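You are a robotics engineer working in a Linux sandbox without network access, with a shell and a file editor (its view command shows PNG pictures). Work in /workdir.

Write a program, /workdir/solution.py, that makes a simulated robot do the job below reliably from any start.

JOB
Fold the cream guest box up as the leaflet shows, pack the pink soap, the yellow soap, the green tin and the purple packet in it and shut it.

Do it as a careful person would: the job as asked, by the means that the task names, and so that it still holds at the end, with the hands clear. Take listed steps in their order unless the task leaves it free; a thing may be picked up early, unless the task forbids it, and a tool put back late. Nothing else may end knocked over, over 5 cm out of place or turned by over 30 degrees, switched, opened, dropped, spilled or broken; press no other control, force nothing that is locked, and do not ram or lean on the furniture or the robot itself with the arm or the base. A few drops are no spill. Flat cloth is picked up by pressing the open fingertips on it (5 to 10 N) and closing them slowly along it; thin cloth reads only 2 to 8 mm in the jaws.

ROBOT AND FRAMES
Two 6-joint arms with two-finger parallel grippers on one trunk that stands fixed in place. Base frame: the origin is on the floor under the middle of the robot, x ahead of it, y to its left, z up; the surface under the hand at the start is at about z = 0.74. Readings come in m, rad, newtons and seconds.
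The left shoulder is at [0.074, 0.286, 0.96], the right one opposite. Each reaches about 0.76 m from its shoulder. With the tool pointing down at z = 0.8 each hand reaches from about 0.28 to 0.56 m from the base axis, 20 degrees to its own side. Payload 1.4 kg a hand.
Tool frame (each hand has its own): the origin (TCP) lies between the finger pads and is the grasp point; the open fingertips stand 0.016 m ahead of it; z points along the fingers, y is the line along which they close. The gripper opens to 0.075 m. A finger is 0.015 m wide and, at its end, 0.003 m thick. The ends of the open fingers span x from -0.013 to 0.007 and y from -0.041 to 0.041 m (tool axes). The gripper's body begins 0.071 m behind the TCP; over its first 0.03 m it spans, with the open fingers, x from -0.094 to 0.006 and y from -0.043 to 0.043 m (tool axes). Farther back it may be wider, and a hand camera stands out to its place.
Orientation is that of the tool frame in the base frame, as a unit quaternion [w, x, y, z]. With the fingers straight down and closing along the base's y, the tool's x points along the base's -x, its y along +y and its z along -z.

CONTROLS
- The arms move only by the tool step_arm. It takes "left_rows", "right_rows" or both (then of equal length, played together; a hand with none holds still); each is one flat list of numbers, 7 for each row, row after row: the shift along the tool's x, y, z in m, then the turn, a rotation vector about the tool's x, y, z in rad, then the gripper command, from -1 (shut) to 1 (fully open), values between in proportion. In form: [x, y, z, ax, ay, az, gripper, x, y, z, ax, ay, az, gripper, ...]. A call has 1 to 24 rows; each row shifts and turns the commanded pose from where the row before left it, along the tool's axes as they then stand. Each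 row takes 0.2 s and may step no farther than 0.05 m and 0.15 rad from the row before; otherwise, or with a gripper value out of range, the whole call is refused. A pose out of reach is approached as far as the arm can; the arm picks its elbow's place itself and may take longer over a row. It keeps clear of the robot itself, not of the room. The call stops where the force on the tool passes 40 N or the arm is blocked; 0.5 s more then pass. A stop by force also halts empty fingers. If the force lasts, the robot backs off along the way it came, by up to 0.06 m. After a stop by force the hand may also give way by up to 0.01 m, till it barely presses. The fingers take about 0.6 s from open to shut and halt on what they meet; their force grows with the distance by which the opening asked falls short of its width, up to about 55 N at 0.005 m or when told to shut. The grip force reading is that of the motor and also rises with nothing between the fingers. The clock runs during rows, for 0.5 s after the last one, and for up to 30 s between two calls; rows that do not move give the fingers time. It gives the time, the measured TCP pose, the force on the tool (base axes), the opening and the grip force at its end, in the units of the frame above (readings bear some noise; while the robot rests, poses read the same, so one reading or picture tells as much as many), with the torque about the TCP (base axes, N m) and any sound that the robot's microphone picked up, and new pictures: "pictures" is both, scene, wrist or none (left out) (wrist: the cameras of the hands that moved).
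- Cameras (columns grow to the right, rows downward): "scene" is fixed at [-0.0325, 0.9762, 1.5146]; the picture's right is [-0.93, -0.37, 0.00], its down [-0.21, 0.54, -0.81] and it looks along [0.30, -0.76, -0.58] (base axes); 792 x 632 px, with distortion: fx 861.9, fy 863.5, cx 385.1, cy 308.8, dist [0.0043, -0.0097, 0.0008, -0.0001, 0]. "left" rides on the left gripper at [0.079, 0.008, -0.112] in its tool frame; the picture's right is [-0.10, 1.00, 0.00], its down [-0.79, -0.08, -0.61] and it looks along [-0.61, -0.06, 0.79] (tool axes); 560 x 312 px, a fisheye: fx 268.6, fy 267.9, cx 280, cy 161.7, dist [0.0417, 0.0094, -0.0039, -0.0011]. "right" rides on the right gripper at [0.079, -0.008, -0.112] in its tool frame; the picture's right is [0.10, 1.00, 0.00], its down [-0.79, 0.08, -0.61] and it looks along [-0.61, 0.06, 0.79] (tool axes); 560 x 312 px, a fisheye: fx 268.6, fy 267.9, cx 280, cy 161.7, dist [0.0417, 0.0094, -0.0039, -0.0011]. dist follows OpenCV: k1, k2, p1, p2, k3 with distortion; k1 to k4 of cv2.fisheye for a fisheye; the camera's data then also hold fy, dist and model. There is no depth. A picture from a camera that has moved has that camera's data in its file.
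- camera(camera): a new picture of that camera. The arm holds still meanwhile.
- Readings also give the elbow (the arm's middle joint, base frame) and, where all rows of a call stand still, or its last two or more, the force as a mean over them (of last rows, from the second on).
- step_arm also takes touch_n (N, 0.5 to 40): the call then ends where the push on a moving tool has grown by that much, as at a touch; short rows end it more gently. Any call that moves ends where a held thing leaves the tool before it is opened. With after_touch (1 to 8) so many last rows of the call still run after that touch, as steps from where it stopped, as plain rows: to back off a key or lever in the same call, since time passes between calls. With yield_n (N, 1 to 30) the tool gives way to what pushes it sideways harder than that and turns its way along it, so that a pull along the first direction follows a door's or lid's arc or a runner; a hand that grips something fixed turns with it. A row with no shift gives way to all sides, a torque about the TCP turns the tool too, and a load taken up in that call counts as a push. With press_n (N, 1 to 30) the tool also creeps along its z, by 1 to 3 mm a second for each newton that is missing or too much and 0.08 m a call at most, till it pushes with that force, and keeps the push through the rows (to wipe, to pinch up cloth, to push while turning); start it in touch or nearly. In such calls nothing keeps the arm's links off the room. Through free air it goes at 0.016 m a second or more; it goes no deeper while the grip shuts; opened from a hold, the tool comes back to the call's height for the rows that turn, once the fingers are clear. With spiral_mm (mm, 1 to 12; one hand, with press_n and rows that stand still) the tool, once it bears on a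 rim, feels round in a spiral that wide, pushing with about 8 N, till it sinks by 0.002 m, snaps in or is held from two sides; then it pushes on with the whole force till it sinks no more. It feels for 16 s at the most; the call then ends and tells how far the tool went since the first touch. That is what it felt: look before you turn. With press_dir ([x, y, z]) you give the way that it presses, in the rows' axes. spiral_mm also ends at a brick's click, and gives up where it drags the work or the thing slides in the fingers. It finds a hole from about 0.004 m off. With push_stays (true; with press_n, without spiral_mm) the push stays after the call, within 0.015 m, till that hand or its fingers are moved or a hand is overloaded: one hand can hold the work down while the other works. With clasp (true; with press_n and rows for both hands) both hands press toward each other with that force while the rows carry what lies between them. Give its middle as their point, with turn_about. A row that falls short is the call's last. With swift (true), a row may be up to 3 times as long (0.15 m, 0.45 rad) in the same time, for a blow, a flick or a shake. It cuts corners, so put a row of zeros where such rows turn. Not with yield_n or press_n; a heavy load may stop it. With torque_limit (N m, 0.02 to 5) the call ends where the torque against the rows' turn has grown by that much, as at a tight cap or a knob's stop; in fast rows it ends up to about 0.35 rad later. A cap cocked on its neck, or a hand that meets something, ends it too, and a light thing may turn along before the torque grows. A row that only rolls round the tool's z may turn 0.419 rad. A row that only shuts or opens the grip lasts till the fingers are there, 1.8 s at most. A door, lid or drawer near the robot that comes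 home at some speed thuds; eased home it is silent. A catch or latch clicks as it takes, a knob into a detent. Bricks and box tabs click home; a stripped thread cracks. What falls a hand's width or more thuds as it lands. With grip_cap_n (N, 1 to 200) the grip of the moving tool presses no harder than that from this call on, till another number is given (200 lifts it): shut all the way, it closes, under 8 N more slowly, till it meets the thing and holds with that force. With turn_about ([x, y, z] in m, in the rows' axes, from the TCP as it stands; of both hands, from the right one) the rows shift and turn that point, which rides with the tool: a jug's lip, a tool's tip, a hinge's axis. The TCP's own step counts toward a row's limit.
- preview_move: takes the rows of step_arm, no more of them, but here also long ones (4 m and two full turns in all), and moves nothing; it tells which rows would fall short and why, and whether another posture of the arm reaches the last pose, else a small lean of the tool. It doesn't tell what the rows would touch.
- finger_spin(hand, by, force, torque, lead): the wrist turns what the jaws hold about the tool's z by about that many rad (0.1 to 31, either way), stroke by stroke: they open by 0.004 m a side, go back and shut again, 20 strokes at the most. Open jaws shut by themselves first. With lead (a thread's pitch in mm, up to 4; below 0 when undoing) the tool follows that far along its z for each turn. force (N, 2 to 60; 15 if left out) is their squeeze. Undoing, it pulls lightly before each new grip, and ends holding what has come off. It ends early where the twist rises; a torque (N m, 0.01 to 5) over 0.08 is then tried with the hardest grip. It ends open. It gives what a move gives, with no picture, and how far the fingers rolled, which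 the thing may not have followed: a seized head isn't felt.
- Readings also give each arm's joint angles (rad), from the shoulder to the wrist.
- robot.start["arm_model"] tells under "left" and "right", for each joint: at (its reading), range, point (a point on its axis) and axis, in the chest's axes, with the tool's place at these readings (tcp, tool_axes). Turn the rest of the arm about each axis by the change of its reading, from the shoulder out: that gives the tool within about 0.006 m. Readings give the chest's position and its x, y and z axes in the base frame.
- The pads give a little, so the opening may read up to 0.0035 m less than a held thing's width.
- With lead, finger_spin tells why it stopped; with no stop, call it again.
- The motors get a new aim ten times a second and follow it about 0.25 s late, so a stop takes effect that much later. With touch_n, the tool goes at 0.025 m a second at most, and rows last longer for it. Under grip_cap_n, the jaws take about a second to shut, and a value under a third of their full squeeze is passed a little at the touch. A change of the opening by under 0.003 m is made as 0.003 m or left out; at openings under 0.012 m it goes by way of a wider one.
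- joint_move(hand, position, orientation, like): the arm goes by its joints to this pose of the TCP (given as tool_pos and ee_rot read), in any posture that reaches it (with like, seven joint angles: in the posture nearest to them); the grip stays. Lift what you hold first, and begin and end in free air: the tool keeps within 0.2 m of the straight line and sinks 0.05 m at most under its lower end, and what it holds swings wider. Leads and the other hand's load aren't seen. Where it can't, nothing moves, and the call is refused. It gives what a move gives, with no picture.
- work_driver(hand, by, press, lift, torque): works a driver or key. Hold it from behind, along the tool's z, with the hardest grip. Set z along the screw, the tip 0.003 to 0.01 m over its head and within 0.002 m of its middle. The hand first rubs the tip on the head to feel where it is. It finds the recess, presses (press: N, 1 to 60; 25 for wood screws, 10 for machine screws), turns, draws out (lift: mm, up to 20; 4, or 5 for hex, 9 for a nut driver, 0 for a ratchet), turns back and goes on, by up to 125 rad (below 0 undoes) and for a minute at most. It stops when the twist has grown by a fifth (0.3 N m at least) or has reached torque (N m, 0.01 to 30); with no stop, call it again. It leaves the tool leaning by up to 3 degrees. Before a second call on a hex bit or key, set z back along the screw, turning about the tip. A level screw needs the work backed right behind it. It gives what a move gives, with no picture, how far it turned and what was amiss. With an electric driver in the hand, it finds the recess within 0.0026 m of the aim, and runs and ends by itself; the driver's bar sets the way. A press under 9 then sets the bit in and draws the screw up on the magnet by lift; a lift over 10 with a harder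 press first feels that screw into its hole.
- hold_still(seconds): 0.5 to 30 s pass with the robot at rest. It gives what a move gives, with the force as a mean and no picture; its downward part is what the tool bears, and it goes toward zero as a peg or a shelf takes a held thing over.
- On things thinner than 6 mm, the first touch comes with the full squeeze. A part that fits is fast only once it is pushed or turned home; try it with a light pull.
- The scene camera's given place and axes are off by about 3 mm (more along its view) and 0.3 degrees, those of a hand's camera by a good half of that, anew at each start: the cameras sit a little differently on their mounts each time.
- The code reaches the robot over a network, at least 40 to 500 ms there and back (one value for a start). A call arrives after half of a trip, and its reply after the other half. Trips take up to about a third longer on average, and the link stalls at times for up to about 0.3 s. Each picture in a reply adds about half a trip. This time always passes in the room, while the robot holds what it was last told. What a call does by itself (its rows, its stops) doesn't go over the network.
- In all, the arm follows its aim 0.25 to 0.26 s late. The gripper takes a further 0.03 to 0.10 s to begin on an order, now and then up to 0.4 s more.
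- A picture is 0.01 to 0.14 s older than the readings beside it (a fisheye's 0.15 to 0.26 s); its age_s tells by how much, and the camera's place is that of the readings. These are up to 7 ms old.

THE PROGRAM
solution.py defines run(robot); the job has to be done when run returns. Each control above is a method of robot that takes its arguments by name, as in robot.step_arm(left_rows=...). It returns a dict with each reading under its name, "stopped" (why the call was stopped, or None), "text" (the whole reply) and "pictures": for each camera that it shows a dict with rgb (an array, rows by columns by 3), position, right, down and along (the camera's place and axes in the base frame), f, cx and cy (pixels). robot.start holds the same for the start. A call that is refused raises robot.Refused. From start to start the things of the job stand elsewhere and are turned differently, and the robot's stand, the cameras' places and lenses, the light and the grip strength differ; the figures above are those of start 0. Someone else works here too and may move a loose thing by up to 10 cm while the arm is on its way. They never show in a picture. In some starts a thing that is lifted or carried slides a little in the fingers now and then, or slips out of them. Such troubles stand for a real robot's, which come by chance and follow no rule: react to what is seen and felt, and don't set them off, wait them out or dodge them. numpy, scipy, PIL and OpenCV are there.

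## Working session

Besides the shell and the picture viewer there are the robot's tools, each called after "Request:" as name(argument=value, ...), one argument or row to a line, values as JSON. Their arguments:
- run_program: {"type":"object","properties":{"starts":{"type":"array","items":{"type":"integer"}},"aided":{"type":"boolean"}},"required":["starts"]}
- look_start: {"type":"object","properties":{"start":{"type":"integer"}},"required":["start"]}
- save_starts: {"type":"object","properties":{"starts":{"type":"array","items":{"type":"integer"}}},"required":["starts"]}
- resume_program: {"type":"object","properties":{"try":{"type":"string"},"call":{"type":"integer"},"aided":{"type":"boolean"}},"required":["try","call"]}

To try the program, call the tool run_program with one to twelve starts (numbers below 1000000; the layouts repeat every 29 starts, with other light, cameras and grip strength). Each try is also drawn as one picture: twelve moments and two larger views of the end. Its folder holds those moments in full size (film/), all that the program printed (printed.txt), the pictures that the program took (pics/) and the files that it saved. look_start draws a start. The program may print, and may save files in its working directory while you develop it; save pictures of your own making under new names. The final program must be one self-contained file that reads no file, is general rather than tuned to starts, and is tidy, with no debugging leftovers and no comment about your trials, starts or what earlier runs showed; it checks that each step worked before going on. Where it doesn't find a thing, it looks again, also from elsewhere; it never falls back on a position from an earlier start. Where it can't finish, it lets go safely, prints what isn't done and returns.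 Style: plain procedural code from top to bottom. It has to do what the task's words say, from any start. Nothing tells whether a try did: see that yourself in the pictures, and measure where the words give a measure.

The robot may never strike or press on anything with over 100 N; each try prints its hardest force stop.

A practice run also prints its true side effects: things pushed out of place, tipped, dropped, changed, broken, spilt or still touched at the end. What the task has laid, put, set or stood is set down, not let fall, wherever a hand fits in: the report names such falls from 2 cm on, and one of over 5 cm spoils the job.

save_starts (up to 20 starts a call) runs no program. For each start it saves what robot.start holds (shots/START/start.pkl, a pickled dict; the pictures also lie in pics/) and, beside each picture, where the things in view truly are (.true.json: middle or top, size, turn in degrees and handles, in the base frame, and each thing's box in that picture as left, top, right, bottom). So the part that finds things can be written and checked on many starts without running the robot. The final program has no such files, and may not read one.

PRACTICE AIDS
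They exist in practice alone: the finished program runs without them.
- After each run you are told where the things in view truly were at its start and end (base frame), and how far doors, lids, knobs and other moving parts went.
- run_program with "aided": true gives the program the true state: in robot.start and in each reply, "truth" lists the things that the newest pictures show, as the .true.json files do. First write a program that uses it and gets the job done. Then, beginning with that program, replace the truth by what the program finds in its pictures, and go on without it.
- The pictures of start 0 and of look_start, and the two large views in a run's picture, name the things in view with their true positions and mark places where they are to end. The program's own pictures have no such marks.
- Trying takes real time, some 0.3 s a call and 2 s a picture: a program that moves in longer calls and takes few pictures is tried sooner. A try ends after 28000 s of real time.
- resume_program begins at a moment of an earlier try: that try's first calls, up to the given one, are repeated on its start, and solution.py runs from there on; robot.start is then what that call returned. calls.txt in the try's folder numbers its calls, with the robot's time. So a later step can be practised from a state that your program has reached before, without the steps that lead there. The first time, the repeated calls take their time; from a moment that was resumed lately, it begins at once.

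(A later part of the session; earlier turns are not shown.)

```bash
cd /workdir && cat src/60_flaps.py src/65_place.py
```

```text
# ---------------------------------------------------------------------------------- creasing flaps

# Folded card springs back by about two fifths, so a fold that has to stay upright is first bent far
# beyond. Each stage: fold, share of the free lean (inward below 0), opening, force, its dip.
SIDE_STAGES = [(136, -1, 10, 8.5, 50), (137, -0.4, 18, 8.5, 54), (138, 1, 24, 9, 60), (138, 1, 24, 9, 60),
               (141, 1, 24, 11, 68), (145, 1, 24, 14, 72)]
WING_STAGES = [(145, -1, 10, 9, 55), (154, -0.4, 18, 8, 66), (158, 0, 22, 7, 72), (158, 0, 22, 7, 72)]


def flap_of(name, hinge, outward, heading, length):
    """A panel whose hinge lies on the table, and the heading with which the left hand works on it."""
    direction = np.r_[cos_sin(outward), 0]
    return SimpleNamespace(name=name, hinge=np.r_[hinge, 0], outward=outward, direction=direction, heading=heading,
                           length=length, outer_finger=np.sign(attitude(heading)[:, 1] @ direction))


def side_flap(sign, heading=-90):
    return flap_of(SIDE[sign] + ' side', (86.5 * sign, 0), 90 - 90 * sign, heading, 39.3)


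def wing_flap(sign):
    return flap_of(SIDE[sign] + ' lid wing', (82.1 * sign, 178), 90 - 90 * sign, 90, 31.2)


FRONT_FLAP = flap_of('wall top', (-15, -105.6), -90, 0, 45.4)
LID_FLAP = flap_of('lid flap', (0, 228.7), 90, 0, 30.3)


def beside(flap, outward, height=CARD):
    return flap.hinge + outward * flap.direction + [0, 0, height]


def on_flap(flap, fold, radius, off=0):
    """A point of the folded flap, or off its outer face."""
    return beside(flap, *(radius * cos_sin(fold) + off * cos_sin(fold - 90) + [0, HALF]))


def leaning(flap, lean):
    return attitude(flap.heading, lean, flap.outward)


def free_lean(flap, p, wanted, pose):
    """As much of the wanted lean, outward or (below 0) inward, as the left arm can make at p."""
    if can_hold('left', p, leaning(flap, wanted), pose):
        return wanted
    lean = 0
    for share in (1 / 2, 1 / 4, 1 / 8, 1 / 16):
        if can_hold('left', p, leaning(flap, lean + share * wanted), pose):
            lean += share * wanted
    return lean


def look_at_flap(flap, low, high, viewpoint=0):
    """See how far a flap is folded, from one of two places."""
    earlier = []
    if flap.name == 'left lid wing':    # the table's edge runs beside it, so see it against the lid as well
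        go_to_viewpoint('left', beside(flap, (5, -10)[viewpoint % 2], 95), attitude(20))
        earlier.append(take_view('left'))
    go_to_viewpoint('left', beside(flap, (15, -20)[viewpoint % 2], 95), leaning(flap, 0))
    look('left', any_fold(flap.name, low, high), earlier=earlier)


def pin(hand, p, R, force):
    """Hold the box down with the shut fingers."""
    arms[hand].finger = 0
    rise(hand, 70)
    travel(hand, np.add(p, [0, 0, 65]), R, 0)
    move(hand, to(np.add(p, [0, 0, 10])), speed=25)
    move(hand, to(p), to(push=(0, 0, -3)), to(push=(0, 0, -force)), speed=5)
    arms[hand].pinning = p, R, force


def unpin(hand):
    """Fingertips that have dug into the card may cling to it: work them free, and see that the box stays."""
    def edges_in_place():
        in_sight, found = refine_box([take_view(hand)], box.pose, box.folds, {}, (5, 3, 2))[2:]
        return found / (in_sight + 1)

    arms[hand].pinning = None
    before, height = edges_in_place(), aimed_tip(hand)[0][2]
    move(hand, to(gap=14, push=(0, 0, -3)), WAIT, WAIT, WAIT)
    rise(hand, height + 14)
    for _ in range(3):
        move(hand, to(gap=0), WAIT, WAIT, to(gap=16), WAIT, WAIT)
        rise(hand, height + 34)
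        if edges_in_place() > 0.6 * before:
            break
    rise(hand, height + 67)


def pinch_up(flap):
    """Lift a flat flap a little: press one fingertip behind its hinge, squeeze its edge with the other, roll."""
    def level(gap, roll=0):
        return leaning(flap, np.degrees(2.3 / gap) + roll)

    def pressing(force):
        return -1.2 * flap.direction - [0, 0, force]

    arms['left'].finger = -flap.outer_finger
    gap, spot = flap.length + 4.5, beside(flap, -4.5)
    roll = free_lean(flap, spot, -34, box.pose)
    travel('left', beside(flap, -9.5, 62), level(gap + 10), gap + 10)
    move('left', to(beside(flap, -9.5, 11)), speed=25)
    move('left', to(beside(flap, -9.5)), to(push=(0, 0, -4)), WAIT, to(beside(flap, -6.5), level(gap + 4), gap + 4),
         to(spot, level(gap), gap, pressing(4)), WAIT, WAIT, to(push=pressing(26)), WAIT, speed=4)
    move('left', to(gap=gap - 4), WAIT, WAIT)
    move('left', to(R=level(gap, roll - 3), push=pressing(24)), turn=4)
    move('left', to(R=level(gap, roll + 17)))
    move('left', to(gap=gap + 8), WAIT, to(push=NO_PUSH), to(beside(flap, -4.5, 30)))


def felt_weight(hand):
    """The upward force on a hand."""
    return job.reading[hand + '_wrist_force'][2]


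def feel_table(hand, spot):
    """Lower a fingertip onto the table; tell at what height it meets it."""
    for height in np.arange(1.5, -7, -2):
        move(hand, to(np.r_[spot[:2], height]), WAIT, speed=4)
        if felt_weight(hand) > 3.5:
            break
    return measured_tip(hand)[2] + 0.12 * max(0, felt_weight(hand))


def scoop(hand, flap, fold, lean, R, berth=8):
    """Slip the outer finger under a flap's raised edge and grip its faces; tell how far from the hinge."""
    def under(clear, height):
        return beside(flap, edge[0] + (height - edge[1]) * np.tan(np.radians(lean)) + clear, table + height)

    def shut(lifted):
        outward, height = flap.length * cos_sin(lifted) - bite * cos_sin(90 - lean)
        return to(beside(flap, outward, table + HALF + height), gap=0)

    arms[hand].finger = flap.outer_finger
    edge = flap.length * cos_sin(fold) + HALF * cos_sin(fold - 90) + [0, HALF]
    bite = np.clip((edge[1] - 1) / cos_sin(lean)[0], 4, 14)
    low, table = max(1, edge[1] - bite * cos_sin(lean)[0]), 0
    touching = 3 + max(8, bite / np.tan(np.radians(max(32, fold + lean))))
    travel(hand, under(berth, edge[1] + 30), R, berth + max(18, touching + 6))
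    move(hand, to(under(berth, low + 8)), speed=20)
    if low < 6 and from_box(under(berth + 2, 0), box.pose)[0] > room.near_edge:
        table = feel_table(hand, under(berth + 2, 0))
    for height in low + np.array([1.5, 3, 4.5]):
        move(hand, to(under(berth, height)), WAIT, speed=5)
        lag = np.clip(table + height - measured_tip(hand)[2], -4, 2)
        move(hand, to(under(-3, height) + [0, 0, lag]), WAIT, speed=5)
        if felt_weight(hand) < 6:
            break
    lag = np.clip(table + low - measured_tip(hand)[2], -5, 0)
    move(hand, to(aimed_tip(hand)[0] - lag * R[:, 2]), WAIT)
    move(hand, to(gap=touching), WAIT, shut((2 * fold + 90 - lean) / 3), WAIT, shut(90 - lean), WAIT, WAIT)
    check_grip(hand, flap.name)
    return flap.length - bite


def check_grip(hand, name):
    if not 0.6 < read_gap(hand) < 9:
        raise InterruptedError(f'the {name} is not between the fingers')


def turn_up(flap, berth):
    """Take a slightly raised flap by its faces and turn it past upright."""
    def held(fold, force=0):
        return to(on_flap(flap, fold, radius), leaning(flap, 90 - fold), 0, (0, 0, -force))

    arms['left'].finger = flap.outer_finger
    lean = free_lean(flap, beside(flap, flap.length + 14, 25), 36, box.pose)
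    beyond = -free_lean(flap, beside(flap, -15, 25), -20, box.pose)
    radius = scoop('left', flap, box.folds[flap.name], lean, leaning(flap, lean), berth)
    move('left', *[held(fold, fold / 150) for fold in np.linspace(90 - lean, 90 + beyond, 9)[1:]], WAIT)
    move('left', held(90 + 0.6 * beyond), held(90 + 0.3 * beyond), held(90), to(beside(flap, 27, radius), gap=36),
         WAIT, to(beside(flap, 27, 58)))


def stand_up(flap):
    """Raise a flap, in steps, till it stays about half way up."""
    if box.folds[flap.name] > 38:
        return
    least = 12      # from this fold on, a finger gets under the edge
    most, mishaps = 0 if box.folds[flap.name] == 0 else 34, 0
    for _ in range(16):
        look_at_flap(flap, 0, most, mishaps)
        fold = box.folds[flap.name]
        if min(fold, most) > 38:
            return
        check_pin()
        if fold < least:
            carefully('left', pinch_up, flap)
            least, most = 12, 34
        elif carefully('left', turn_up, flap, (9, 12, 17)[mishaps % 3]):
            most = 72
        else:
            least, most, mishaps = min(least + 8, 28), 56, mishaps + 1
    raise RuntimeError(f'the {flap.name} did not come up')


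def grip_upright(flap):
    """Grip a standing flap from above, so that it ends upright."""
    fold, radius = box.folds[flap.name], flap.length - 13
    arms['left'].finger = 0
    if fold < 65:
        lean = free_lean(flap, beside(flap, flap.length + 5, 45), 65 - fold, box.pose)
        radius = scoop('left', flap, fold, lean, leaning(flap, lean))
        move('left', to(on_flap(flap, 90, radius), leaning(flap, 0)))
        arms['left'].finger = 0
    else:
        overhang = flap.length * cos_sin(fold)[0]
        travel('left', beside(flap, overhang / 2, 62), leaning(flap, 0), abs(overhang) + 26)
        move('left', WAIT, to(beside(flap, overhang / 2, radius)), to(on_flap(flap, 90, radius), gap=8), WAIT,
             to(gap=0), WAIT, WAIT, WAIT, speed=12)
    check_grip('left', flap.name)


def overbend(flap, stages, seconds):
    """Roll a standing flap inward in the grip, press it on down with the outer finger and let the crease set."""
    def stage(fold, share, gap, force, dip):
        along, down = force * cos_sin(dip)
        return to(on_flap(flap, fold, radius, HALF), leaning(flap, share * (inward if share < 0 else outward)), gap,
                  -along * flap.direction - [0, 0, down])

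    grip_upright(flap)
    radius = min(flap.length - 7.5, measured_tip('left')[2] - HALF)
    arms['left'].finger = flap.outer_finger
    inward = -free_lean(flap, beside(flap, -15, 22), -35, box.pose)
    outward = free_lean(flap, beside(flap, -25, 15), 16, box.pose)
    move('left', *[stage(90 + s * inward, -s, 0, 3, 35 + s * inward) for s in np.linspace(0, 1, 4)], WAIT)
    move('left', stage(90 + inward, -1, 0, 6.5, inward + 4), *[stage(*row) for row in stages[:-2]])
    if np.linalg.norm(measured_tip('left') - flap.hinge) < 0.45 * radius:
        raise InterruptedError(f'the finger slipped down the {flap.name}')
    move('left', *[stage(*row) for row in stages[-2:]], WAIT)
    hold_still(seconds)
    move('left', stage(135, stages[-1][1], 24, 4, 58), stage(115, 0, 24, 1.5, 40), stage(93, 0, 24, 0, 0),
         to(beside(flap, 11, radius)), to(beside(flap, 11, 60)))


def ease_back(flap):
    """Bend a flap that stays too far in a little outward again."""
    radius = flap.length - 14
    grip_upright(flap)
    move('left', to(on_flap(flap, 76, radius), leaning(flap, free_lean(flap, beside(flap, 6, radius), 14, box.pose))),
         WAIT, WAIT, to(on_flap(flap, 88, radius), leaning(flap, 0)), to(gap=24), WAIT, to(beside(flap, 0, 60)))


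def set_upright(flap, span, stages, seconds):
    """Crease a standing flap till it stays upright by itself."""
    def seen_upright(viewpoint, leeway):
        look_at_flap(flap, 10, 120 if tries else 76, viewpoint)
        return span[0] - leeway / 2 <= box.folds[flap.name] <= span[1] + leeway

    creased = mishaps = 0
    for tries in range(8):
        if seen_upright(mishaps, tries) and seen_upright(mishaps + 1, tries + 8):
            return
        fold = box.folds[flap.name]
        check_pin()
        top, share, gap, force, dip = stages[-1]
        harder = (top + 3 * creased, share, gap, force * (1 + 0.12 * creased), dip)
        if fold > span[1]:
            mishaps += not carefully('left', ease_back, flap)
        elif fold < 30:
            stand_up(flap)
        elif carefully('left', overbend, flap, stages[:-1] + [harder], seconds):
            creased += 1
        else:
            mishaps += 1
    raise RuntimeError(f'the {flap.name} does not stay upright')


# ---------------------------------------------------------------------------------- placing the blank

CELL = 4
CELL_X, CELL_Y = np.arange(100, 800, CELL), np.arange(-480, 600, CELL)
CELLS = np.array([[(x, y, 0) for y in CELL_Y] for x in CELL_X])
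EASIEST_PLACE = np.array([370.0, 145, 0])   # where both arms reach all folds best
RIM_POINTS = SAMPLES.point[RIM][::3]


def survey_table():
    """Map the table's near edge and the outlines of all that lies or stands round the blank."""
    busy, seen = np.zeros((2, *CELLS.shape[:2]), bool)
    for hand, y in (('left', 230), ('right', -110)):
        for x, lean in ((290, 8), (370, -32)):
            travel_over(hand, (x, y, 190), attitude(0, lean, 0), 0)
            view = take_view(hand)
            index = pixel_index(view, project(view, CELLS))
            hidden = cv2.dilate(view['hidden'].astype(np.uint8), np.ones((11, 11)))[index] > 0
            covered = ~hidden & (np.linalg.norm(CELLS - view['p'], axis=-1) < 620)
            busy |= covered & (cv2.dilate(view['edges'].max(0), np.ones((3, 3)))[index] > 0.72)
            seen |= covered
        step_aside(hand)
    card = cv2.dilate((panel_at(into_box(CELLS, box.pose)) >= 0).astype(np.uint8), np.ones((7, 7))) > 0
    _, labels, stats, _ = cv2.connectedComponentsWithStats((busy & ~card).astype(np.uint8))
    busy = (labels > 0) & (stats[labels, cv2.CC_STAT_AREA] > 25)
    strip = (CELL_Y > 0) & (CELL_Y < 420)
    line = busy[:, strip].sum(1) > 0.6 * (seen & ~card)[:, strip].sum(1) + 3
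    room.near_edge = CELL_X[line & (CELL_X < box.pose[0] - 60)].max(initial=150)
    busy[CELL_X < room.near_edge + 14] = False
    room.clearance = CELL * cv2.distanceTransform((~busy).astype(np.uint8), cv2.DIST_L2, 5)
    behind = busy & (CELLS[..., 0] > box.pose[0] + 100) & (CELLS[..., 1] > 60)
    room.far_side = minimum_filter1d(np.where(behind, CELLS[..., 0], CELL_X[-1]).min(0), 17)


def crowding(pose, wanted, raised=0):
    """By how much the blank at this pose, but for a raised side, is nearer to other things than wanted."""
    cells = (from_box(RIM_POINTS[RIM_POINTS[:, 0] * raised < 114], pose) - CELLS[0, 0])[:, :2] / CELL
    short = np.maximum(wanted - map_coordinates(room.clearance, cells.T, order=1, mode='nearest'), 0)
    return short.max() + 5 * short.mean()


def poses_between(start, goal, count):
    """Poses on the way from start to goal; the blank's middle goes straight."""
    for s in np.linspace(0, 1, count):
        yaw = start[2] + s * wrapped(goal[2] - start[2])
        origin = (1 - s) * from_box(MIDDLE, start) + s * from_box(MIDDLE, goal) - rot_z(yaw) @ MIDDLE
        yield np.r_[origin[:2], yaw]


def choose_work_place():
    def cost(pose):
        overhang = max(0, room.near_edge + 88 - pose[0])
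        return np.linalg.norm(pose - EASIEST_PLACE) + 5 * (overhang + crowding(pose, 28))

    room.work_place = min((EASIEST_PLACE + [x, y, 0] for x in range(-20, 46, 5) for y in range(0, 51, 5)), key=cost)


def choose_first_side():
    """The side to raise first, and where the flat blank has to lie for that; it can only be shifted."""
    options = []
    for x in np.r_[box.pose[0], 330:541:15]:
        for y in np.r_[box.pose[1], 90:331:20]:
            pose = np.array([x, y, box.pose[2]])
            shift = np.linalg.norm(pose - box.pose)
            flat = [crowding(step, 14) for step in poses_between(box.pose, pose, 5)][1:]
            for sign in SIDE:
                raised = [crowding(step, 14, sign) for step in poses_between(pose, room.work_place, 13)]
                overhang = max(0, room.near_edge + 10 - from_box((126 * sign, 0, 0), pose)[0])
                cost = (3 * max(flat + raised) + crowding(pose, 28) + overhang + 6 * (shift > 0) + 0.02 * shift
                        + 0.03 * np.linalg.norm((pose - room.work_place)[:2]))
                options += [(cost + 2 * (heading > 0), pose, side_flap(sign, heading)) for heading in (-90, 90)]
    best = np.inf, None, None
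    for cost, pose, flap in sorted(options, key=lambda option: option[0]):
        if cost >= best[0]:
            break
        arms['left'].finger = -flap.outer_finger
        if can_hold('left', beside(flap, 15, 95), leaning(flap, 0), pose):
            cost += 4 * (38 + free_lean(flap, beside(flap, -4.5), -38, pose))
            arms['left'].finger = flap.outer_finger
            cost += 26 - free_lean(flap, beside(flap, flap.length + 14, 25), 26, pose)
            best = min(best, (cost, pose, flap), key=lambda option: option[0])
    if best[1] is None:
        raise RuntimeError('neither side of the blank is within reach')
    return best[1:]


def drag(hand, goal):
    """Shift the box under the fingertips that pin it, which hold on the card better than the table does."""
    p, start = aimed_tip(hand)[0], measured_tip(hand)
    shift = np.r_[(goal - box.pose)[:2], 0] @ rot_z(box.pose[2])
    move(hand, to(push=2.5 * unit(shift) - [0, 0, 8]), to(p + shift), WAIT, speed=12)
    catch_up(hand, 5)
    box.pose = np.r_[from_box(measured_tip(hand) - start, box.pose)[:2], box.pose[2]]
    move(hand, to(p, push=(0, 0, -6)))
    unpin(hand)


def drag_blank(goal):
    spot = from_box(MIDDLE, box.pose)
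    away = np.r_[(spot - arms['left'].chain['points'][0])[:2], 0]
    distance = np.linalg.norm(away)
    spot -= np.clip(distance - 480, 0, 60) * unit(away)
    bearing = np.degrees(np.arctan2(away[1], away[0])) - box.pose[2]
    lean = np.clip((distance - 380) / 5, 0, 22)
    pin('left', into_box(spot, box.pose) + [0, 0, CARD], attitude(bearing, lean, bearing + 180), 8)
    drag('left', goal)


def slide_by_side(sign, goal):
    """Carry the box toward a pose by one of its raised sides, as far as the wrist turns."""
    def reachable(heading):
        flap = side_flap(sign, heading)
        p, R = beside(flap, 0, 40), leaning(flap, 0)
        q = best_posture('left', p, R, 0, box.pose)[0]
        for count, pose in enumerate(way):
            q, margin = posture('left', p, R, 0, q, pose)
            if margin < 0.1:
                return count
        return len(way)

    def carried(pose, lift):
        return to(into_box(from_box(p, pose), box.pose) + [0, 0, lift], rot_z(pose[2] - box.pose[2]) @ R)

    arms['left'].finger = 0
    way = list(poses_between(box.pose, goal, 5 + int(abs(wrapped(goal[2] - box.pose[2])) / 10)))
    flap = side_flap(sign, max((-90, 90), key=reachable))
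    way = way[:reachable(flap.heading)]
    if not way:
        raise InterruptedError('out of reach')
    grip_upright(flap)
    p, R = aimed_tip('left')
    move('left', *[carried(pose, 7) for pose in way], WAIT, speed=20, turn=5)
    catch_up('left', 3)
    box.pose = way[-1]
    move('left', to(aimed_tip('left')[0] - [0, 0, 5]), WAIT, to(gap=56 if box.folds[flap.name] < 75 else 24),
         WAIT, WAIT, WAIT, to(beside(flap, 6, 62)))


def off_place():
    x, y, yaw = box.pose - room.work_place
    return np.linalg.norm([x, y, 2.5 * wrapped(yaw)])


def bring_to_work_place(near_enough):
    """Once a side stands, put the box (back) where both arms reach it."""
    def awkwardness(sign):
        flap = side_flap(sign)
        handy = any(can_hold('left', beside(flap, 0, 26), attitude(heading), box.pose) for heading in (-90, 90))
        return not handy, box.folds[flap.name] < 36, from_box(flap.hinge, box.pose)[0]

    for _ in range(6):
        if off_place() < near_enough:
            return
        step_aside('right')
        raised = [sign for sign in SIDE if box.folds[SIDE[sign] + ' side'] > 20]
        sign = min(raised, key=awkwardness)
        carefully('left', slide_by_side, sign, room.work_place)
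        rise('left', 95)
        look('left', any_fold(SIDE[sign] + ' side', 22, 110))
        near_enough += 4
    raise RuntimeError('the box could not be brought within reach of both arms')


def check_pin():
    """If the box has slid while a hand held it down, put it back and pin it anew."""
    for hand in HANDS:
        details = arms[hand].pinning
        if details and (off_place() > 50 or np.linalg.norm((measured_tip(hand) - details[0])[:2]) > 18):
            unpin(hand)
            bring_to_work_place(25)
            pin(hand, *details)


def free_hands():
    for hand in HANDS:
        if arms[hand].pinning:
            unpin(hand)


def hold_down(hand, p, R, force, near_enough):
    """Have the box pinned like this at the work place."""
    if not arms[hand].pinning or arms[hand].pinning[0] != p:
        free_hands()
        bring_to_work_place(near_enough)
        pin(hand, p, R, force)


def watch_box():
    """Put the right hand where it is out of the left one's way and its camera looks along the sides."""
    travel_over('right', room.work_place + [-20, -240, 110], attitude(85, 45, -95), 0)


def place_blank():
    """Find the blank, calibrate on it and shift it to where a side can be raised; return that side."""
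    find_blank()
    calibrate(4)
    survey_table()
    choose_work_place()
    goal, flap = choose_first_side()
    for _ in range(3):
        if np.linalg.norm((goal - box.pose)[:2]) < 16:
            break
        carefully('left', drag_blank, goal)
        rise('left', 130)
        look('left')
        goal, flap = choose_first_side()
    calibrate(10)
    return flap
```

```bash
cd /workdir && cat src/70_fold.py
```

```text
# ---------------------------------------------------------------------------------- sides and ears

def pin_front(sign, near_enough):
    """Hold the flat front down with the right hand, away from the side that the left hand works on."""
    if sign < 0:
        hold_down('right', (70, -138, CARD), attitude(15, 48, -85), 14, near_enough)
    else:
        hold_down('right', (-28, -138, CARD), attitude(-15, 45, -105), 14, near_enough)


def fold_side(sign):
    pin_front(sign, 14)
    stand_up(side_flap(sign))
    set_upright(side_flap(sign), (84.5, 95), SIDE_STAGES, 14)


def twist_ear(sign, end, top):
    """Grip an ear from above and swing it inward about its upright hinge."""
    def held(fold, flip, above=0, off=0):
        along = np.array([-sign, end, 0]) * np.r_[cos_sin(fold)[::-1], 0]
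        inward = np.array([-sign, -end, 0]) * np.r_[cos_sin(fold), 0]
        p = np.array([86.5 * sign, 63 * end, 21.5 + 1.5 * flip + above]) + (39 + 3 * flip - 2 * end) * along
        return to(p - off * inward, np.c_[flip * along, np.cross([0, 0, -1], flip * along), [0, 0, -1]])

    def ease(flip):
        way = [held(fold, flip) for fold in np.linspace(start, top, 7)]
        q, least = best_posture('left', way[0]['p'], way[0]['R'], 10, box.pose)
        for point in way:
            q, margin = posture('left', point['p'], point['R'], 10, q, box.pose)
            least = min(least, margin)
        return least

    arms['left'].finger = 0
    name = ear_name(sign, end)
    start = max(8, box.folds[name])
    splay = 38 * cos_sin(box.folds[SIDE[sign] + ' side'])[0] * cos_sin(start)[0] + 0.6 * (start - box.folds[name])
    flip = max((-1, 1), key=ease)
    travel('left', **held(start, flip, 46, splay / 2), gap=abs(splay) + 24)
    move('left', held(start, flip, 31, splay / 2), WAIT, held(start, flip, off=splay / 2), WAIT,
         {**held(start, flip), **to(gap=8)}, WAIT, to(gap=0), WAIT, WAIT, WAIT, speed=12)
    check_grip('left', name)
    move('left', *[held(fold, flip) for fold in np.linspace(start, top, 11)[1:]], WAIT)
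    hold_still(10)
    move('left', *[held(fold, flip) for fold in np.linspace(top, 85, 5)[1:]], to(gap=18), WAIT, WAIT,
         held(85, flip, 50))


def ear_name(sign, end):
    return SIDE[sign] + (' front ear' if end < 0 else ' back ear')


def look_at_ears(sign, *choices):
    look_from('left', (50 * sign - 10, 0, 100), attitude(0), *choices)


def fold_ear(sign, end):
    name = ear_name(sign, end)
    for top in (147, 152, 156):
        check_pin()
        carefully('left', twist_ear, sign, end, top)
        look_at_ears(sign, any_fold(name, -40, 130))
        if box.folds[name] > 77:
            return
    raise RuntimeError(f'the {name} does not stay in')


def fold_ears(sign):
    folds = {end: box.folds[ear_name(sign, end)] for end in (-sign, sign)}
    pin_front(sign, 28)
    look_at_ears(sign, *[any_fold(ear_name(sign, end), -50, 30 if fold == 0 else 110) for end, fold in folds.items()])
    for end in folds:
        if box.folds[ear_name(sign, end)] <= 77:
            fold_ear(sign, end)


# ---------------------------------------------------------------------------------- the front wall

FRONT_X = -10       # where the right hand works on the front, between the tabs
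FRONT_VIEW = (-45, -126, 125), attitude(43, 30, 223)
LOCKED_FRONT = {'front wall': 89.0, 'wall top': 88.0, 'inner wall': 91.0}
FRONT_STATES = [LOCKED_FRONT] + [{'front wall': float(wall), 'wall top': min(0.9 * rest, 26 + 0.2 * rest),
                                  'inner wall': max(0.1 * rest, 0.8 * rest - 26)}
                                 for wall in range(0, 58, 3) for rest in range(wall // 3, 70 + wall, 4)]


def from_front(lean, pitch=20):
    """The right hand's attitude for work on the front: it leans toward -y and toward the robot."""
    return rot_x(lean) @ rot_y(-pitch) @ attitude(0)


def on_inner_wall(wall, top, inner, radius, off=0):
    """A point of the inner wall for these folds of front wall, wall top and inner wall."""
    total = wall + top + inner
    y, z = ([66.5, HALF] + 39.1 * cos_sin(wall) + 6.8 * cos_sin(wall + top) + radius * cos_sin(total)
            + off * cos_sin(total - 90))
    return np.array([0, -y, z])


def lift_front_edge():
    for _ in range(6):
        look_at_flap(FRONT_FLAP, -4, 50)
        if box.folds['wall top'] + box.folds['inner wall'] > 8:
            return
        carefully('left', pinch_up, FRONT_FLAP)
        box.folds['inner wall'] = 3.0
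    raise RuntimeError('the front edge did not come up')


def raise_front():
    """Grip the inner wall, crease the wall top, and draw the front wall up behind it."""
    def rolled(total, force):
        return to(on_inner_wall(5, total - 19, 14, radius), from_front(90 - total, pitch), push=(0, force, 0))

    def drawn(wall, total, force):
        return to(on_inner_wall(wall, (total - wall) / 2, (total - wall) / 2, radius), from_front(90 - total, pitch),
                  push=np.r_[0, force * cos_sin(wall)[::-1]])

    flap = flap_of('inner wall', (0, -105.6), -90, 0, FRONT_FLAP.length)
    arms['right'].finger = flap.outer_finger
    for pitch in (20, 27, 34):      # the arm reaches farther if the hand leans toward it
        if can_hold('right', on_inner_wall(5, 84, 14, 34), from_front(-13, pitch), box.pose):
            break
    radius = scoop('right', flap, box.folds['wall top'] + box.folds['inner wall'], 40, from_front(40, pitch)) - 6.8
    arms['right'].squeeze = True
    move('right', rolled(52, 4), rolled(74, 4), WAIT)
    move('right', rolled(103, 1), WAIT)
    move('right', drawn(5, 100, 0), drawn(17, 96, 6), drawn(30, 94, 6), drawn(50, 92, 5), drawn(70, 90, 4),
         drawn(84, 88, 4), WAIT)
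    move('right', drawn(65, 90, 2), drawn(42, 90, 0))
    arms['right'].squeeze = False
    move('right', to(gap=20), WAIT, WAIT, to(on_inner_wall(42, 24, 24, 55)))


def push_front_by_inner_wall(wall, top, inner):
    """Push the front wall upright with the back of the inner finger, so that the inner wall tips over the ears."""
    def pushing(folds, force, off=HALF):
        return to(on_inner_wall(*folds, 32, off) + [FRONT_X, 0, 0], push=np.r_[0, force * cos_sin(sum(folds))[::-1]])

    arms['right'].finger = -FRONT_FLAP.outer_finger
    travel('right', on_inner_wall(wall, top, inner, 55, 12) + [FRONT_X, 0, 0], from_front(32), 42)
    move('right', pushing((wall, top, inner), 0, off=12))
    move('right', pushing((wall, top, inner), 0), pushing((65, 52, 10), 1), pushing((77, 66, 13), 2.5),
         to((FRONT_X, -33, 44), from_front(30), 44, (0, -0.5, -5.5)), WAIT, speed=10)


def push_front_by_its_face(wall):
    """Where the inner wall is creased already, the outer finger pushes the front up and the inner one it down."""
    def pushing(fold, force, off=HALF):
        y, z = [66.5, HALF] + 24 * cos_sin(fold) + off * cos_sin(fold - 90)
        return to((FRONT_X, -y, z), push=(0, force, 0))

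    arms['right'].finger = FRONT_FLAP.outer_finger
    before = pushing(wall, 0, off=12)
    travel('right', before['p'] - 80 * from_front(42)[:, 2], from_front(42), 72)
    move('right', before, pushing(wall, 0), pushing(70, 2), pushing(84, 4), WAIT, speed=12)
    move('right', to(gap=56), to(gap=40), to((FRONT_X, -68, 24), from_front(20), 38), WAIT,
         to((FRONT_X, -68, 21), from_front(0), 32, (0, 2.5, -3)), to((FRONT_X, -68, 12), gap=29), WAIT, speed=5, turn=5)


def press_inner_wall_down():
    """Bear on the inner wall ever harder, till its crease gives and the finger drops to the base."""
    for height in range(37, -20, -7):
        goal = measured_tip('right')[2] - 5
        if goal < 14:
            return
        inside = np.sqrt(max(0, 32 ** 2 - (43 - goal) ** 2))
        try:
            move('right', to((FRONT_X, inside - 61, height), from_front(np.clip(1.3 * (goal - 22), 0, 30)),
                             inside + 12, (0, -2 - (43 - goal) / 12, -7)))
        except InterruptedError:
            break
    if measured_tip('right')[2] > 24:
        raise InterruptedError('the inner wall did not go down')


def astride(gap, height, force=0):
    """The right fingers on both sides of the front wall, the outer one against it."""
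    return to((FRONT_X, max(gap, 9) / 2 - 68, height), from_front(0.35 * max(0, gap - 12)), gap, (0, 0, -force))


def slide_tabs_in():
    """Grip the double wall lightly and slide down it, so that the inner pad takes the inner wall along."""
    move('right', astride(14, 18), WAIT, speed=5)
    arms['right'].squeeze = True
    move('right', astride(9, 18), *[WAIT] * 7, grip_cap_n=11)
    move('right', astride(9, 12, 8), WAIT, speed=3)
    move('right', astride(9, 8, 12), WAIT, WAIT, speed=3)
    arms['right'].squeeze = False
    move('right', to(gap=14, push=(0, 0, -8)), WAIT, WAIT, to(push=NO_PUSH), grip_cap_n=200)


def press_wall_top():
    travel('right', (FRONT_X, -62, 60), from_front(0), 0)
    move('right', WAIT, to((FRONT_X, -62, 43)), to(push=(0, 1, -18)), WAIT, WAIT, speed=5)
    move('right', to(push=NO_PUSH), to((FRONT_X, -63, 85)), speed=20)


def lock_front():
    """Fold the inner wall down inside, close the fingers on the double wall and get its tabs into the slots."""
    wall, top, inner = (box.folds[name] for name in LOCKED_FRONT)
    if top + inner > 75:
        push_front_by_its_face(wall)
    else:
        push_front_by_inner_wall(wall, top, inner)
        press_inner_wall_down()
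    arms['right'].finger = 0
    for gap, height in ((32, 14), (25, 12), (19, 11), (14, 10)):
        move('right', astride(gap, height, 5), WAIT, WAIT)
        if read_gap('right') > gap + 7:
            raise InterruptedError('the double wall did not close')
    for _ in range(2):
        if not job.clicks:
            slide_tabs_in()
    move('right', to(gap=24, push=NO_PUSH), WAIT, WAIT)
    move('right', to((FRONT_X, -63, 62)), speed=20)
    press_wall_top()


def fold_front():
    free_hands()
    bring_to_work_place(22)
    if box.folds['wall top'] + box.folds['inner wall'] <= 8:
        watch_box()
        lift_front_edge()
        job.clicks = 0
    pin('left', (-24, 24, CARD), attitude(0, 27, 90), 24)
    for _ in range(8):
        look_from('right', *FRONT_VIEW, FRONT_STATES)
        check_pin()
        wall = box.folds['front wall']
        carefully('right', raise_front if wall < 15 else lock_front if wall < 78 else press_wall_top)
        if job.clicks:
            box.folds.update(LOCKED_FRONT)
            box.folds.update({f'{side} {part}': 89.0 for side in SIDE.values() for part in ('side', 'front ear')})
            unpin('left')
            look_from('left', (0, 130, 90), attitude(45))
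            return
    raise RuntimeError('the tabs of the front wall did not lock')


# ---------------------------------------------------------------------------------- the lid

def on_lid(wall, total, radius, off=0, x=0):
    """A point of the lid, or off its inner face, for a fold of the back wall and a total of wall and lid."""
    return np.r_[x, [66.5, HALF] + 39.1 * cos_sin(wall) + radius * cos_sin(total) + off * cos_sin(total + 90)]


def lid_push(total, force):
    return np.r_[0, force * cos_sin(total + 90)]


def lid_states(walls, lids):
    return [{'back wall': wall, 'lid': lid} for wall in np.arange(*walls, 5.0) for lid in np.arange(*lids, 1.5)]


def lift_lid():
    """Lift the lid off the table by a wing, which turns in a light grip."""
    def lifted(wall, force):
        return to(on_lid(wall, wall + 4 * force, 72.4, 12, 82.1), attitude(-90, 6 + 0.2 * wall, -90),
                  push=lid_push(wall, force))

    arms['left'].finger = 0
    x = 82.1 + 15 * cos_sin(box.folds['right lid wing'])[0]
    travel('left', (x, 172, 62), attitude(-90, 6, -90), 28)
    move('left', WAIT, to((x, 178, 12)), to((82.1, 178, 13), gap=8), WAIT, to(gap=0), WAIT, WAIT, WAIT, speed=12)
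    check_grip('left', 'right lid wing')
    move('left', *[lifted(wall, 2) for wall in (15, 30, 45, 55)], WAIT, grip_cap_n=15)
    move('left', lifted(42, 0.8), lifted(28, 0), to(gap=20), WAIT, WAIT, to(on_lid(28, 28, 72, 60, 82)),
         grip_cap_n=200)


def raise_back_wall():
    """Push the lid up from behind till the back wall stands, and let the crease set."""
    def pushed(total):
        return to(on_lid(90, total, 98, -HALF, 30) + [0, 4, 0], push=lid_push(total, 2))

    def top_edge(wall, lid):
        return on_lid(wall, wall + lid, 124.5, x=30)

    arms['left'].finger = 0
    wall, lid = box.folds['back wall'], box.folds['lid']
    travel('left', top_edge(wall, lid) + [0, 30, 60], attitude(90, 10, 90), 0)
    move('left', to(top_edge(wall, lid) + [0, 25, -22]), WAIT)
    move('left', *[to(top_edge(wall + (90 - wall) * s, lid + 8 * s) + [0, 2, -25], push=(0, -min(1.2, 2.4 * s), 0))
                   for s in np.linspace(0, 1, 6)], WAIT, speed=15)
    move('left', pushed(106), WAIT, pushed(116), WAIT, speed=10)
    hold_still(8)
    move('left', *[to(on_lid(fold, fold + 15, 98, x=30), push=NO_PUSH) for fold in (80, 60, 45)],
         to(top_edge(45, 15) + [0, 30, 40]), speed=15)


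def pin_base():
    hold_down('right', (10, 22, CARD), attitude(-25, 38, -110), 18, 28)


def fold_wing(sign):
    pin_base()
    stand_up(wing_flap(sign))
    set_upright(wing_flap(sign), (90, 108), WING_STAGES, 10)


def fold_lid():
    pin_base()
    stand_up(LID_FLAP)
    for _ in range(5):
        step = lift_lid if lid_total() < 12 else raise_back_wall
        check_pin()
        carefully('left', step)
        rise('left', 130 if step is lift_lid else 190)
        look('left', lid_states((0, 70), (-4, 32)))
        if lid_total() > 45:
            return
    raise RuntimeError('the back wall did not come up')
```

```bash
cd /workdir && cat src/80_pack.py
```

```text
# ---------------------------------------------------------------------------------- packing

# A thing's tint has about this hue (degrees) and at least this depth, on its top and on a skirt of its side.
# Each thing has its own spot in the box.
THINGS = {'pink soap': SimpleNamespace(hue=4, leeway=23, depth=0.13, size=(43, 43), skirt=21, spot=(-43, 29)),
          'yellow soap': SimpleNamespace(hue=86, leeway=13, depth=0.3, size=(43, 43), skirt=21, spot=(-25, -23)),
          'green tin': SimpleNamespace(hue=153, leeway=47, depth=0.16, size=(42, 42), skirt=7, spot=(15, 29)),
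          'purple packet': SimpleNamespace(hue=-46, leeway=33, depth=0.13, size=(50, 34), skirt=21, spot=(44, -21))}
THING_TOP = 25
GRIP_HEIGHT = 10        # of the fingertips, which are then 5 above the foot of a thing on the tray
CARRY_HEIGHT = 49       # clear of the other things
CROSSING_HEIGHT = 62    # clear of the front wall
FINE_CELLS = np.array([[(x, y, THING_TOP) for y in range(-440, 360, 2)] for x in range(160, 700, 2)])


def tints(plan, seen):
    """Each cell's colour as a complex number (red over green, yellow over blue); the grey table's is zero."""
    red, green, blue = np.moveaxis(np.log(plan + 12), -1, 0)
    tint = red - green + 1j * ((red + green) / 2 - blue)
    lit = np.r_[tint[seen & (plan.max(-1) < 240) & (plan.min(-1) > 50)], 0]
    grey = lit[np.argsort(lit.real + 2 * lit.imag)[len(lit) // 6]]       # card and wood are warmer
    for width in (0.12, 0.08, 0.06):
        grey = np.average(lit, weights=np.exp(-abs((lit - grey) / width) ** 4) + 1e-12)
    return (tint - grey * np.clip((255 - plan.min(-1)) / 70, 0, 1)) * seen


def likeness(tint, thing):
    """How surely (0 to 1) each cell has the colour of this thing."""
    off_hue = wrapped(np.degrees(np.angle(tint)) - thing.hue) / thing.leeway
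    return np.float32(np.exp(-off_hue ** 4) * np.clip(2 * abs(tint) / thing.depth - 1, 0, 1))


def edge_directions(picture, floor):
    """The edges of a picture as complex numbers with twice their angle, and of size 1 where they are clear."""
    down, right = np.gradient(picture, axis=(0, 1))
    doubled = ((down + 1j * right) ** 2).sum(-1)
    return doubled / (cv2.dilate(abs(doubled), np.ones((3, 3))) + floor)


def templates(size, yaw):
    """A thing seen from above: its colour along its rim, round a label, but not outside; and its outline."""
    x, y = np.einsum('ji,jkl->ikl', rot_z(yaw)[:2, :2], np.mgrid[-42:43:2, -42:43:2])
    if size[0] == size[1]:
        outside = np.hypot(x, y) - size[0] / 2
    else:
        outside = np.maximum(abs(x) - size[0] / 2, abs(y) - size[1] / 2)
    rim, line, around = (np.clip(width - abs(outside - place) / 2, 0, 1)
                         for place, width in ((-3.5, 2), (-0.5, 1), (6, 2.5)))
    return rim / rim.sum() - around / around.sum(), line / line.sum() * edge_directions(outside[..., None], 1e-6)


def plan_of(view):
    """The picture as a map of the level of the things' tops, and which of its cells are seen."""
    pixels = project(view, FINE_CELLS).astype(np.float32)
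    plan = cv2.remap(cv2.GaussianBlur(view['rgb'], (0, 0), 0.7), pixels, None, cv2.INTER_LINEAR)
    return np.float32(plan), ~view['hidden'][pixel_index(view, pixels)]


def find_in_view(view, name):
    """Where a thing lies in the robot's frame and how it is turned, or None."""
    plan, seen = plan_of(view)
    tint, edges, size = tints(plan, seen), edge_directions(plan, 150) * seen, THINGS[name].size
    colours = {other: likeness(tint, thing) for other, thing in THINGS.items()}
    or_glare = np.maximum(colours[name], np.clip((plan.min(-1) - 200) / 50, 0, 0.8))
    yaws, scores = range(0, 1 if size[0] == size[1] else 180, 5), []
    for yaw in yaws:
        face, outline = templates(size, yaw)
        shape = cv2.filter2D(edges.real, -1, outline.real) + cv2.filter2D(edges.imag, -1, outline.imag)
        in_glare = cv2.filter2D(or_glare, -1, face) * np.clip(4 * shape - 1, 0, 1)
        scores.append(shape + np.maximum(cv2.filter2D(colours[name], -1, face), in_glare))
    own_share = cv2.blur(1.3 * colours[name] - 0.3 * sum(colours.values()), (31, 31))
    scores = np.array(scores) * np.clip(own_share / 0.02, 0, 1)        # in glare only the sides have colour
    if name in room.things and in_box(room.things[name]):       # where it was set down, a fainter sign will do
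        scores *= 1 + 0.5 * (np.linalg.norm(FINE_CELLS - room.things[name], axis=-1) < 14)
    turn, *cell = np.unravel_index(scores.argmax(), scores.shape)
    if scores.max() < 0.6:
        return None
    near = np.linalg.norm(FINE_CELLS - FINE_CELLS[tuple(cell)], axis=-1) < 12
    weights = np.maximum(scores[turn][near] - 0.8 * scores.max(), 0)
    return weights @ FINE_CELLS[near] / weights.sum(), yaws[turn]


def view_from_above(place):
    """A picture from the right hand, with its camera about over a place in the robot's frame."""
    away = (place - arms['right'].chain['points'][0]) * [1, 1, 0]
    bearing = np.degrees(np.arctan2(away[1], away[0]))
    for beyond in sorted(range(-200, 90, 15), key=abs):
        p = place * [1, 1, 0] + beyond * unit(away) + [0, 0, 125]
        if can_hold('right', p, attitude(bearing), np.zeros(3)):
            travel_over('right', p, attitude(bearing))
            break
    return take_view('right')


def searching_views(name):
    """Pictures of where a thing was last seen, then of all the table."""
    if name in room.things:
        yield view_from_above(room.things[name])
    yield take_view('scene')
    for x, y in ((270, -220), (420, -170), box.pose[:2], (540, -280), (540, -50), (260, -60), (400, 200)):
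        yield view_from_above(np.array([x, y, 0]))


def find_thing(name):
    """Look for a thing and measure it from above."""
    for view in searching_views(name):
        found = find_in_view(view, name)
        if found and not (view['fisheye'] and unit(view['p'] - found[0])[2] > 0.92):
            found = find_in_view(view_from_above(found[0]), name)
        if found:
            room.things[name] = found[0]
            return found
    raise RuntimeError(f'the {name} was not found')


def colour_patches(view, thing):
    """Which cells have a thing's colour or are, as its label is, enclosed by it."""
    kernel = cv2.getStructuringElement(cv2.MORPH_ELLIPSE, (15, 15))
    return cv2.morphologyEx(likeness(tints(*plan_of(view)), thing), cv2.MORPH_CLOSE, kernel)


def expected_patch(view, thing, place, facing):
    """The coloured cells of a round thing on its rim, whose top faces this way (None: it lies flat)."""
    def slab(*depths):
        points = [np.r_[thing.size[0] / 2 * cos_sin(turn), -depth] for turn in range(0, 360, 15) for depth in depths]
        if facing is not None:
            points = np.add(points, [0, 0, 10.5]) @ (rot_z(facing) @ rot_y(90)).T
        rays = place + points - view['p']
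        x, y, _ = (view['p'] + rays * (THING_TOP - view['p'][2]) / rays[:, 2:] - place).T / 2 + 22.5
        return cv2.fillConvexPoly(np.zeros((45, 45), np.float32), cv2.convexHull(np.int32(np.c_[y, x])), 1)

    if facing is None:
        return slab(0, thing.skirt)
    if (view['p'] - place)[:2] @ cos_sin(facing) > 0:
        return slab(0, thing.skirt) - 0.5 * slab(0)     # an upright face is dim
    return slab(0, thing.skirt) * (1 - slab(thing.skirt, 21) * (0.5 if thing.skirt == 21 else 1))


def match_stance(views, thing, place):
    """How well a round thing's best stance near a place fits the views, where it is and which way it faces."""
    stances = [None, *range(0, 360, 10)]
    fits = np.zeros((len(stances), *FINE_CELLS.shape[:2]))
    for view in views:
        patches = colour_patches(view, thing)
        area = cv2.boxFilter(patches ** 2, -1, (37, 37), normalize=False) + 10
        for number, facing in enumerate(stances):
            expected = expected_patch(view, thing, place, facing)
            fit = cv2.filter2D(patches, -1, expected) / np.sqrt(area * (expected ** 2).sum())
            fits[number] += cv2.dilate(fit, np.ones((3, 3))) / len(views)
    fits *= np.linalg.norm(FINE_CELLS - place, axis=-1) < 35
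    number, *cell = np.unravel_index(fits.argmax(), fits.shape)
    return fits.max(), FINE_CELLS[tuple(cell)], stances[number]


def find_stance(name):
    """Look at a round thing from three sides: where it is, and which way its top faces if it stands on its rim."""
    thing, tried = THINGS[name], np.zeros(FINE_CELLS.shape[:2], bool)
    for view in searching_views(name):
        patches = colour_patches(view, thing)
        spots = (cv2.GaussianBlur(patches, (0, 0), 6) - cv2.GaussianBlur(patches, (0, 0), 18)) * ~tried
        if spots.max() > 0.12:
            place = FINE_CELLS[np.unravel_index(spots.argmax(), spots.shape)]
            tried |= np.linalg.norm(FINE_CELLS - place, axis=-1) < 30
            views = [view_from_above(place + shift) for shift in ((0, -60, 0), (-70, 0, 0), (0, 60, 0))]
            fit, place, facing = match_stance(views, thing, place)
            if fit > 0.62:
                room.things[name] = place
                return place, facing
    return None, None


def in_box(place):
    x, y, _ = into_box(place, box.pose)
    return abs(x) < 80 and abs(y) < 58


def packing_attitude(heading):
    """The right hand reaches into the box only if it leans, so it picks things up with the same lean."""
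    return attitude(heading, 25, heading + 180)


def choose_grip(name, place, yaw):
    """The heading with which to take a thing, and the thing's width between the fingers."""
    length, width = THINGS[name].size
    turns = range(0, 360, 10 if length == width else 90)
    grips = [(wrapped(yaw + turn), length if turn % 180 else width) for turn in turns]
    wanted = box.pose[2] + (90 if in_box(place) else 60)
    for heading, across in sorted(grips, key=lambda grip: abs(wrapped(grip[0] - wanted))):
        R = packing_attitude(heading)
        if all(can_hold('right', np.r_[place[:2], z], R, np.zeros(3)) for z in (GRIP_HEIGHT, 70)):
            return heading, across
    raise RuntimeError(f'the {name} is out of reach')


def check_held(name):
    if not 16 < read_gap('right') < 58:
        raise InterruptedError(f'the {name} is not between the fingers')


def pick_up(name, place, yaw):
    heading, width = choose_grip(name, place, yaw)
    travel_over('right', np.r_[place[:2], 65], packing_attitude(heading), width + (12 if in_box(place) else 22))
    again = find_in_view(take_view('right'), name)
    if again and np.linalg.norm(again[0] - place) > 16:
        raise InterruptedError(f'the {name} has been moved')
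    x, y, _ = into_box(place, box.pose)
    move('right', to((x, y, THING_TOP + 10)), WAIT, speed=15)
    catch_up('right', 2)
    move('right', to(np.r_[aimed_tip('right')[0][:2], GRIP_HEIGHT]), WAIT, speed=5, touch_n=14)
    arms['right'].squeeze = True
    move('right', to(gap=width), *[WAIT] * 6, grip_cap_n=7)
    check_held(name)


def set_down(name, height):
    move('right', to(np.r_[aimed_tip('right')[0][:2], height]), WAIT, WAIT, speed=7)
    check_held(name)
    arms['right'].squeeze = False
    move('right', to(gap=read_gap('right') + 10), WAIT, WAIT, WAIT, grip_cap_n=200)
    p, R = aimed_tip('right')
    move('right', to(p + [0, 0, 38] - 20 * R[:, 2]), speed=12)


def carry(x, y, R):
    """Take the held thing to a place; it is kept low, and lifted only to cross the front wall."""
    def outside(place):
        return place[1] < -115

    start = aimed_tip('right')[0][:2]
    move('right', to(np.r_[start, CARRY_HEIGHT if outside(start) else CROSSING_HEIGHT]), speed=15)
    way = [to((x, -120, CARRY_HEIGHT), R), to((x, -110, CROSSING_HEIGHT))] if outside(start) else []
    move('right', *way, to((x, y, CROSSING_HEIGHT), R), to((x, y, CARRY_HEIGHT + 4)), WAIT, speed=22, turn=6)


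def box_is_in_place():
    try:
        look('right')
    except RuntimeError:
        return False
    return off_place() < 40


def put_in_box(name):
    """Set the held thing down on its spot in the box; if the box is gone, put it back."""
    x, y = THINGS[name].spot
    picked_at, gap = arms['right'].q, arms['right'].gap
    carry(x, y, packing_attitude(90))
    check_held(name)
    if not box_is_in_place():
        p, R = tip_at('right', picked_at, gap)
        carry(*p[:2], R)
        set_down(name, p[2] - 2)
        raise InterruptedError('the box has been moved')
    move('right', to((x, y, CARRY_HEIGHT + 4), packing_attitude(90)), to((x, y, 36)), WAIT, speed=12)
    catch_up('right', 1.5)
    check_held(name)
    room.things[name] = from_box((x, y, THING_TOP), box.pose)
    set_down(name, CARD + 4)


def pack(name, place, yaw):
    pick_up(name, place, yaw)
    put_in_box(name)


def lay_flat(name):
    """A round thing that has slipped may stand on its rim: tip it over onto its back with both fingertips."""
    for _ in range(3):
        place, facing = find_stance(name)
        if facing is None:
            return
        way = [np.r_[place[:2] + off * cos_sin(facing), z] for off, z in ((38, 70), (38, 32), (26, 32), (-22, 43))]
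        for turn in (180, 0, 160, 200, 20, -20, 90, -90):
            R = packing_attitude(facing + turn)
            if all(can_hold('right', p, R, np.zeros(3)) for p in way):
                travel_over('right', way[0], R, 10)
                move('right', *map(to, into_box(way[1:], box.pose)), WAIT, speed=5, touch_n=14)
                rise('right', 75)
                break


def stand_by():
    """The left hand waits behind the lid."""
    rise('left', 150)
    travel_over('left', room.work_place + [0, 280, 200], attitude(-75, 25, 105))


def draw_box_nearer(folding_place):
    """The right hand, which still pins the base, pulls the box to where it reaches all of the inside."""
    x, y, _ = folding_place
    room.work_place = np.array([np.clip(room.near_edge + 92, min(x, 370), x), y - 70, 0])
    stand_by()
    if arms['right'].pinning:
        drag('right', room.work_place)
    look_from('right', (0, -20, 90), packing_attitude(90))


def pack_thing(name):
    for _ in range(6):
        if off_place() > 30:
            bring_to_work_place(20)
            stand_by()
        if carefully('right', pack, name, *find_thing(name)):
            if in_box(find_thing(name)[0]):
                return
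        elif THINGS[name].size[0] == THINGS[name].size[1]:
            carefully('right', lay_flat, name)
    if not in_box(find_thing(name)[0]):
        raise RuntimeError(f'the {name} could not be packed')
```

```bash
cd /workdir; ls v | head -30; ls runs/078_start191 | grep -v -E 'look|find|state' ; ls runs/078_start191/film | head -20
```

```text
a.jpg
a.png
all0.jpg
all1.jpg
b.jpg
blank.png
cal.pkl
leaf.png
ref.npy
calls.txt
film
film.png
log.txt
pics
printed.txt
solution.py
survey.pkl
track.txt
00_0s.png
01_147s.png
02_276s.png
03_468s.png
04_598s.png
05_837s.png
06_932s.png
07_1034s.png
08_1133s.png
09_1270s.png
10_1344s.png
11_1457s.png
```

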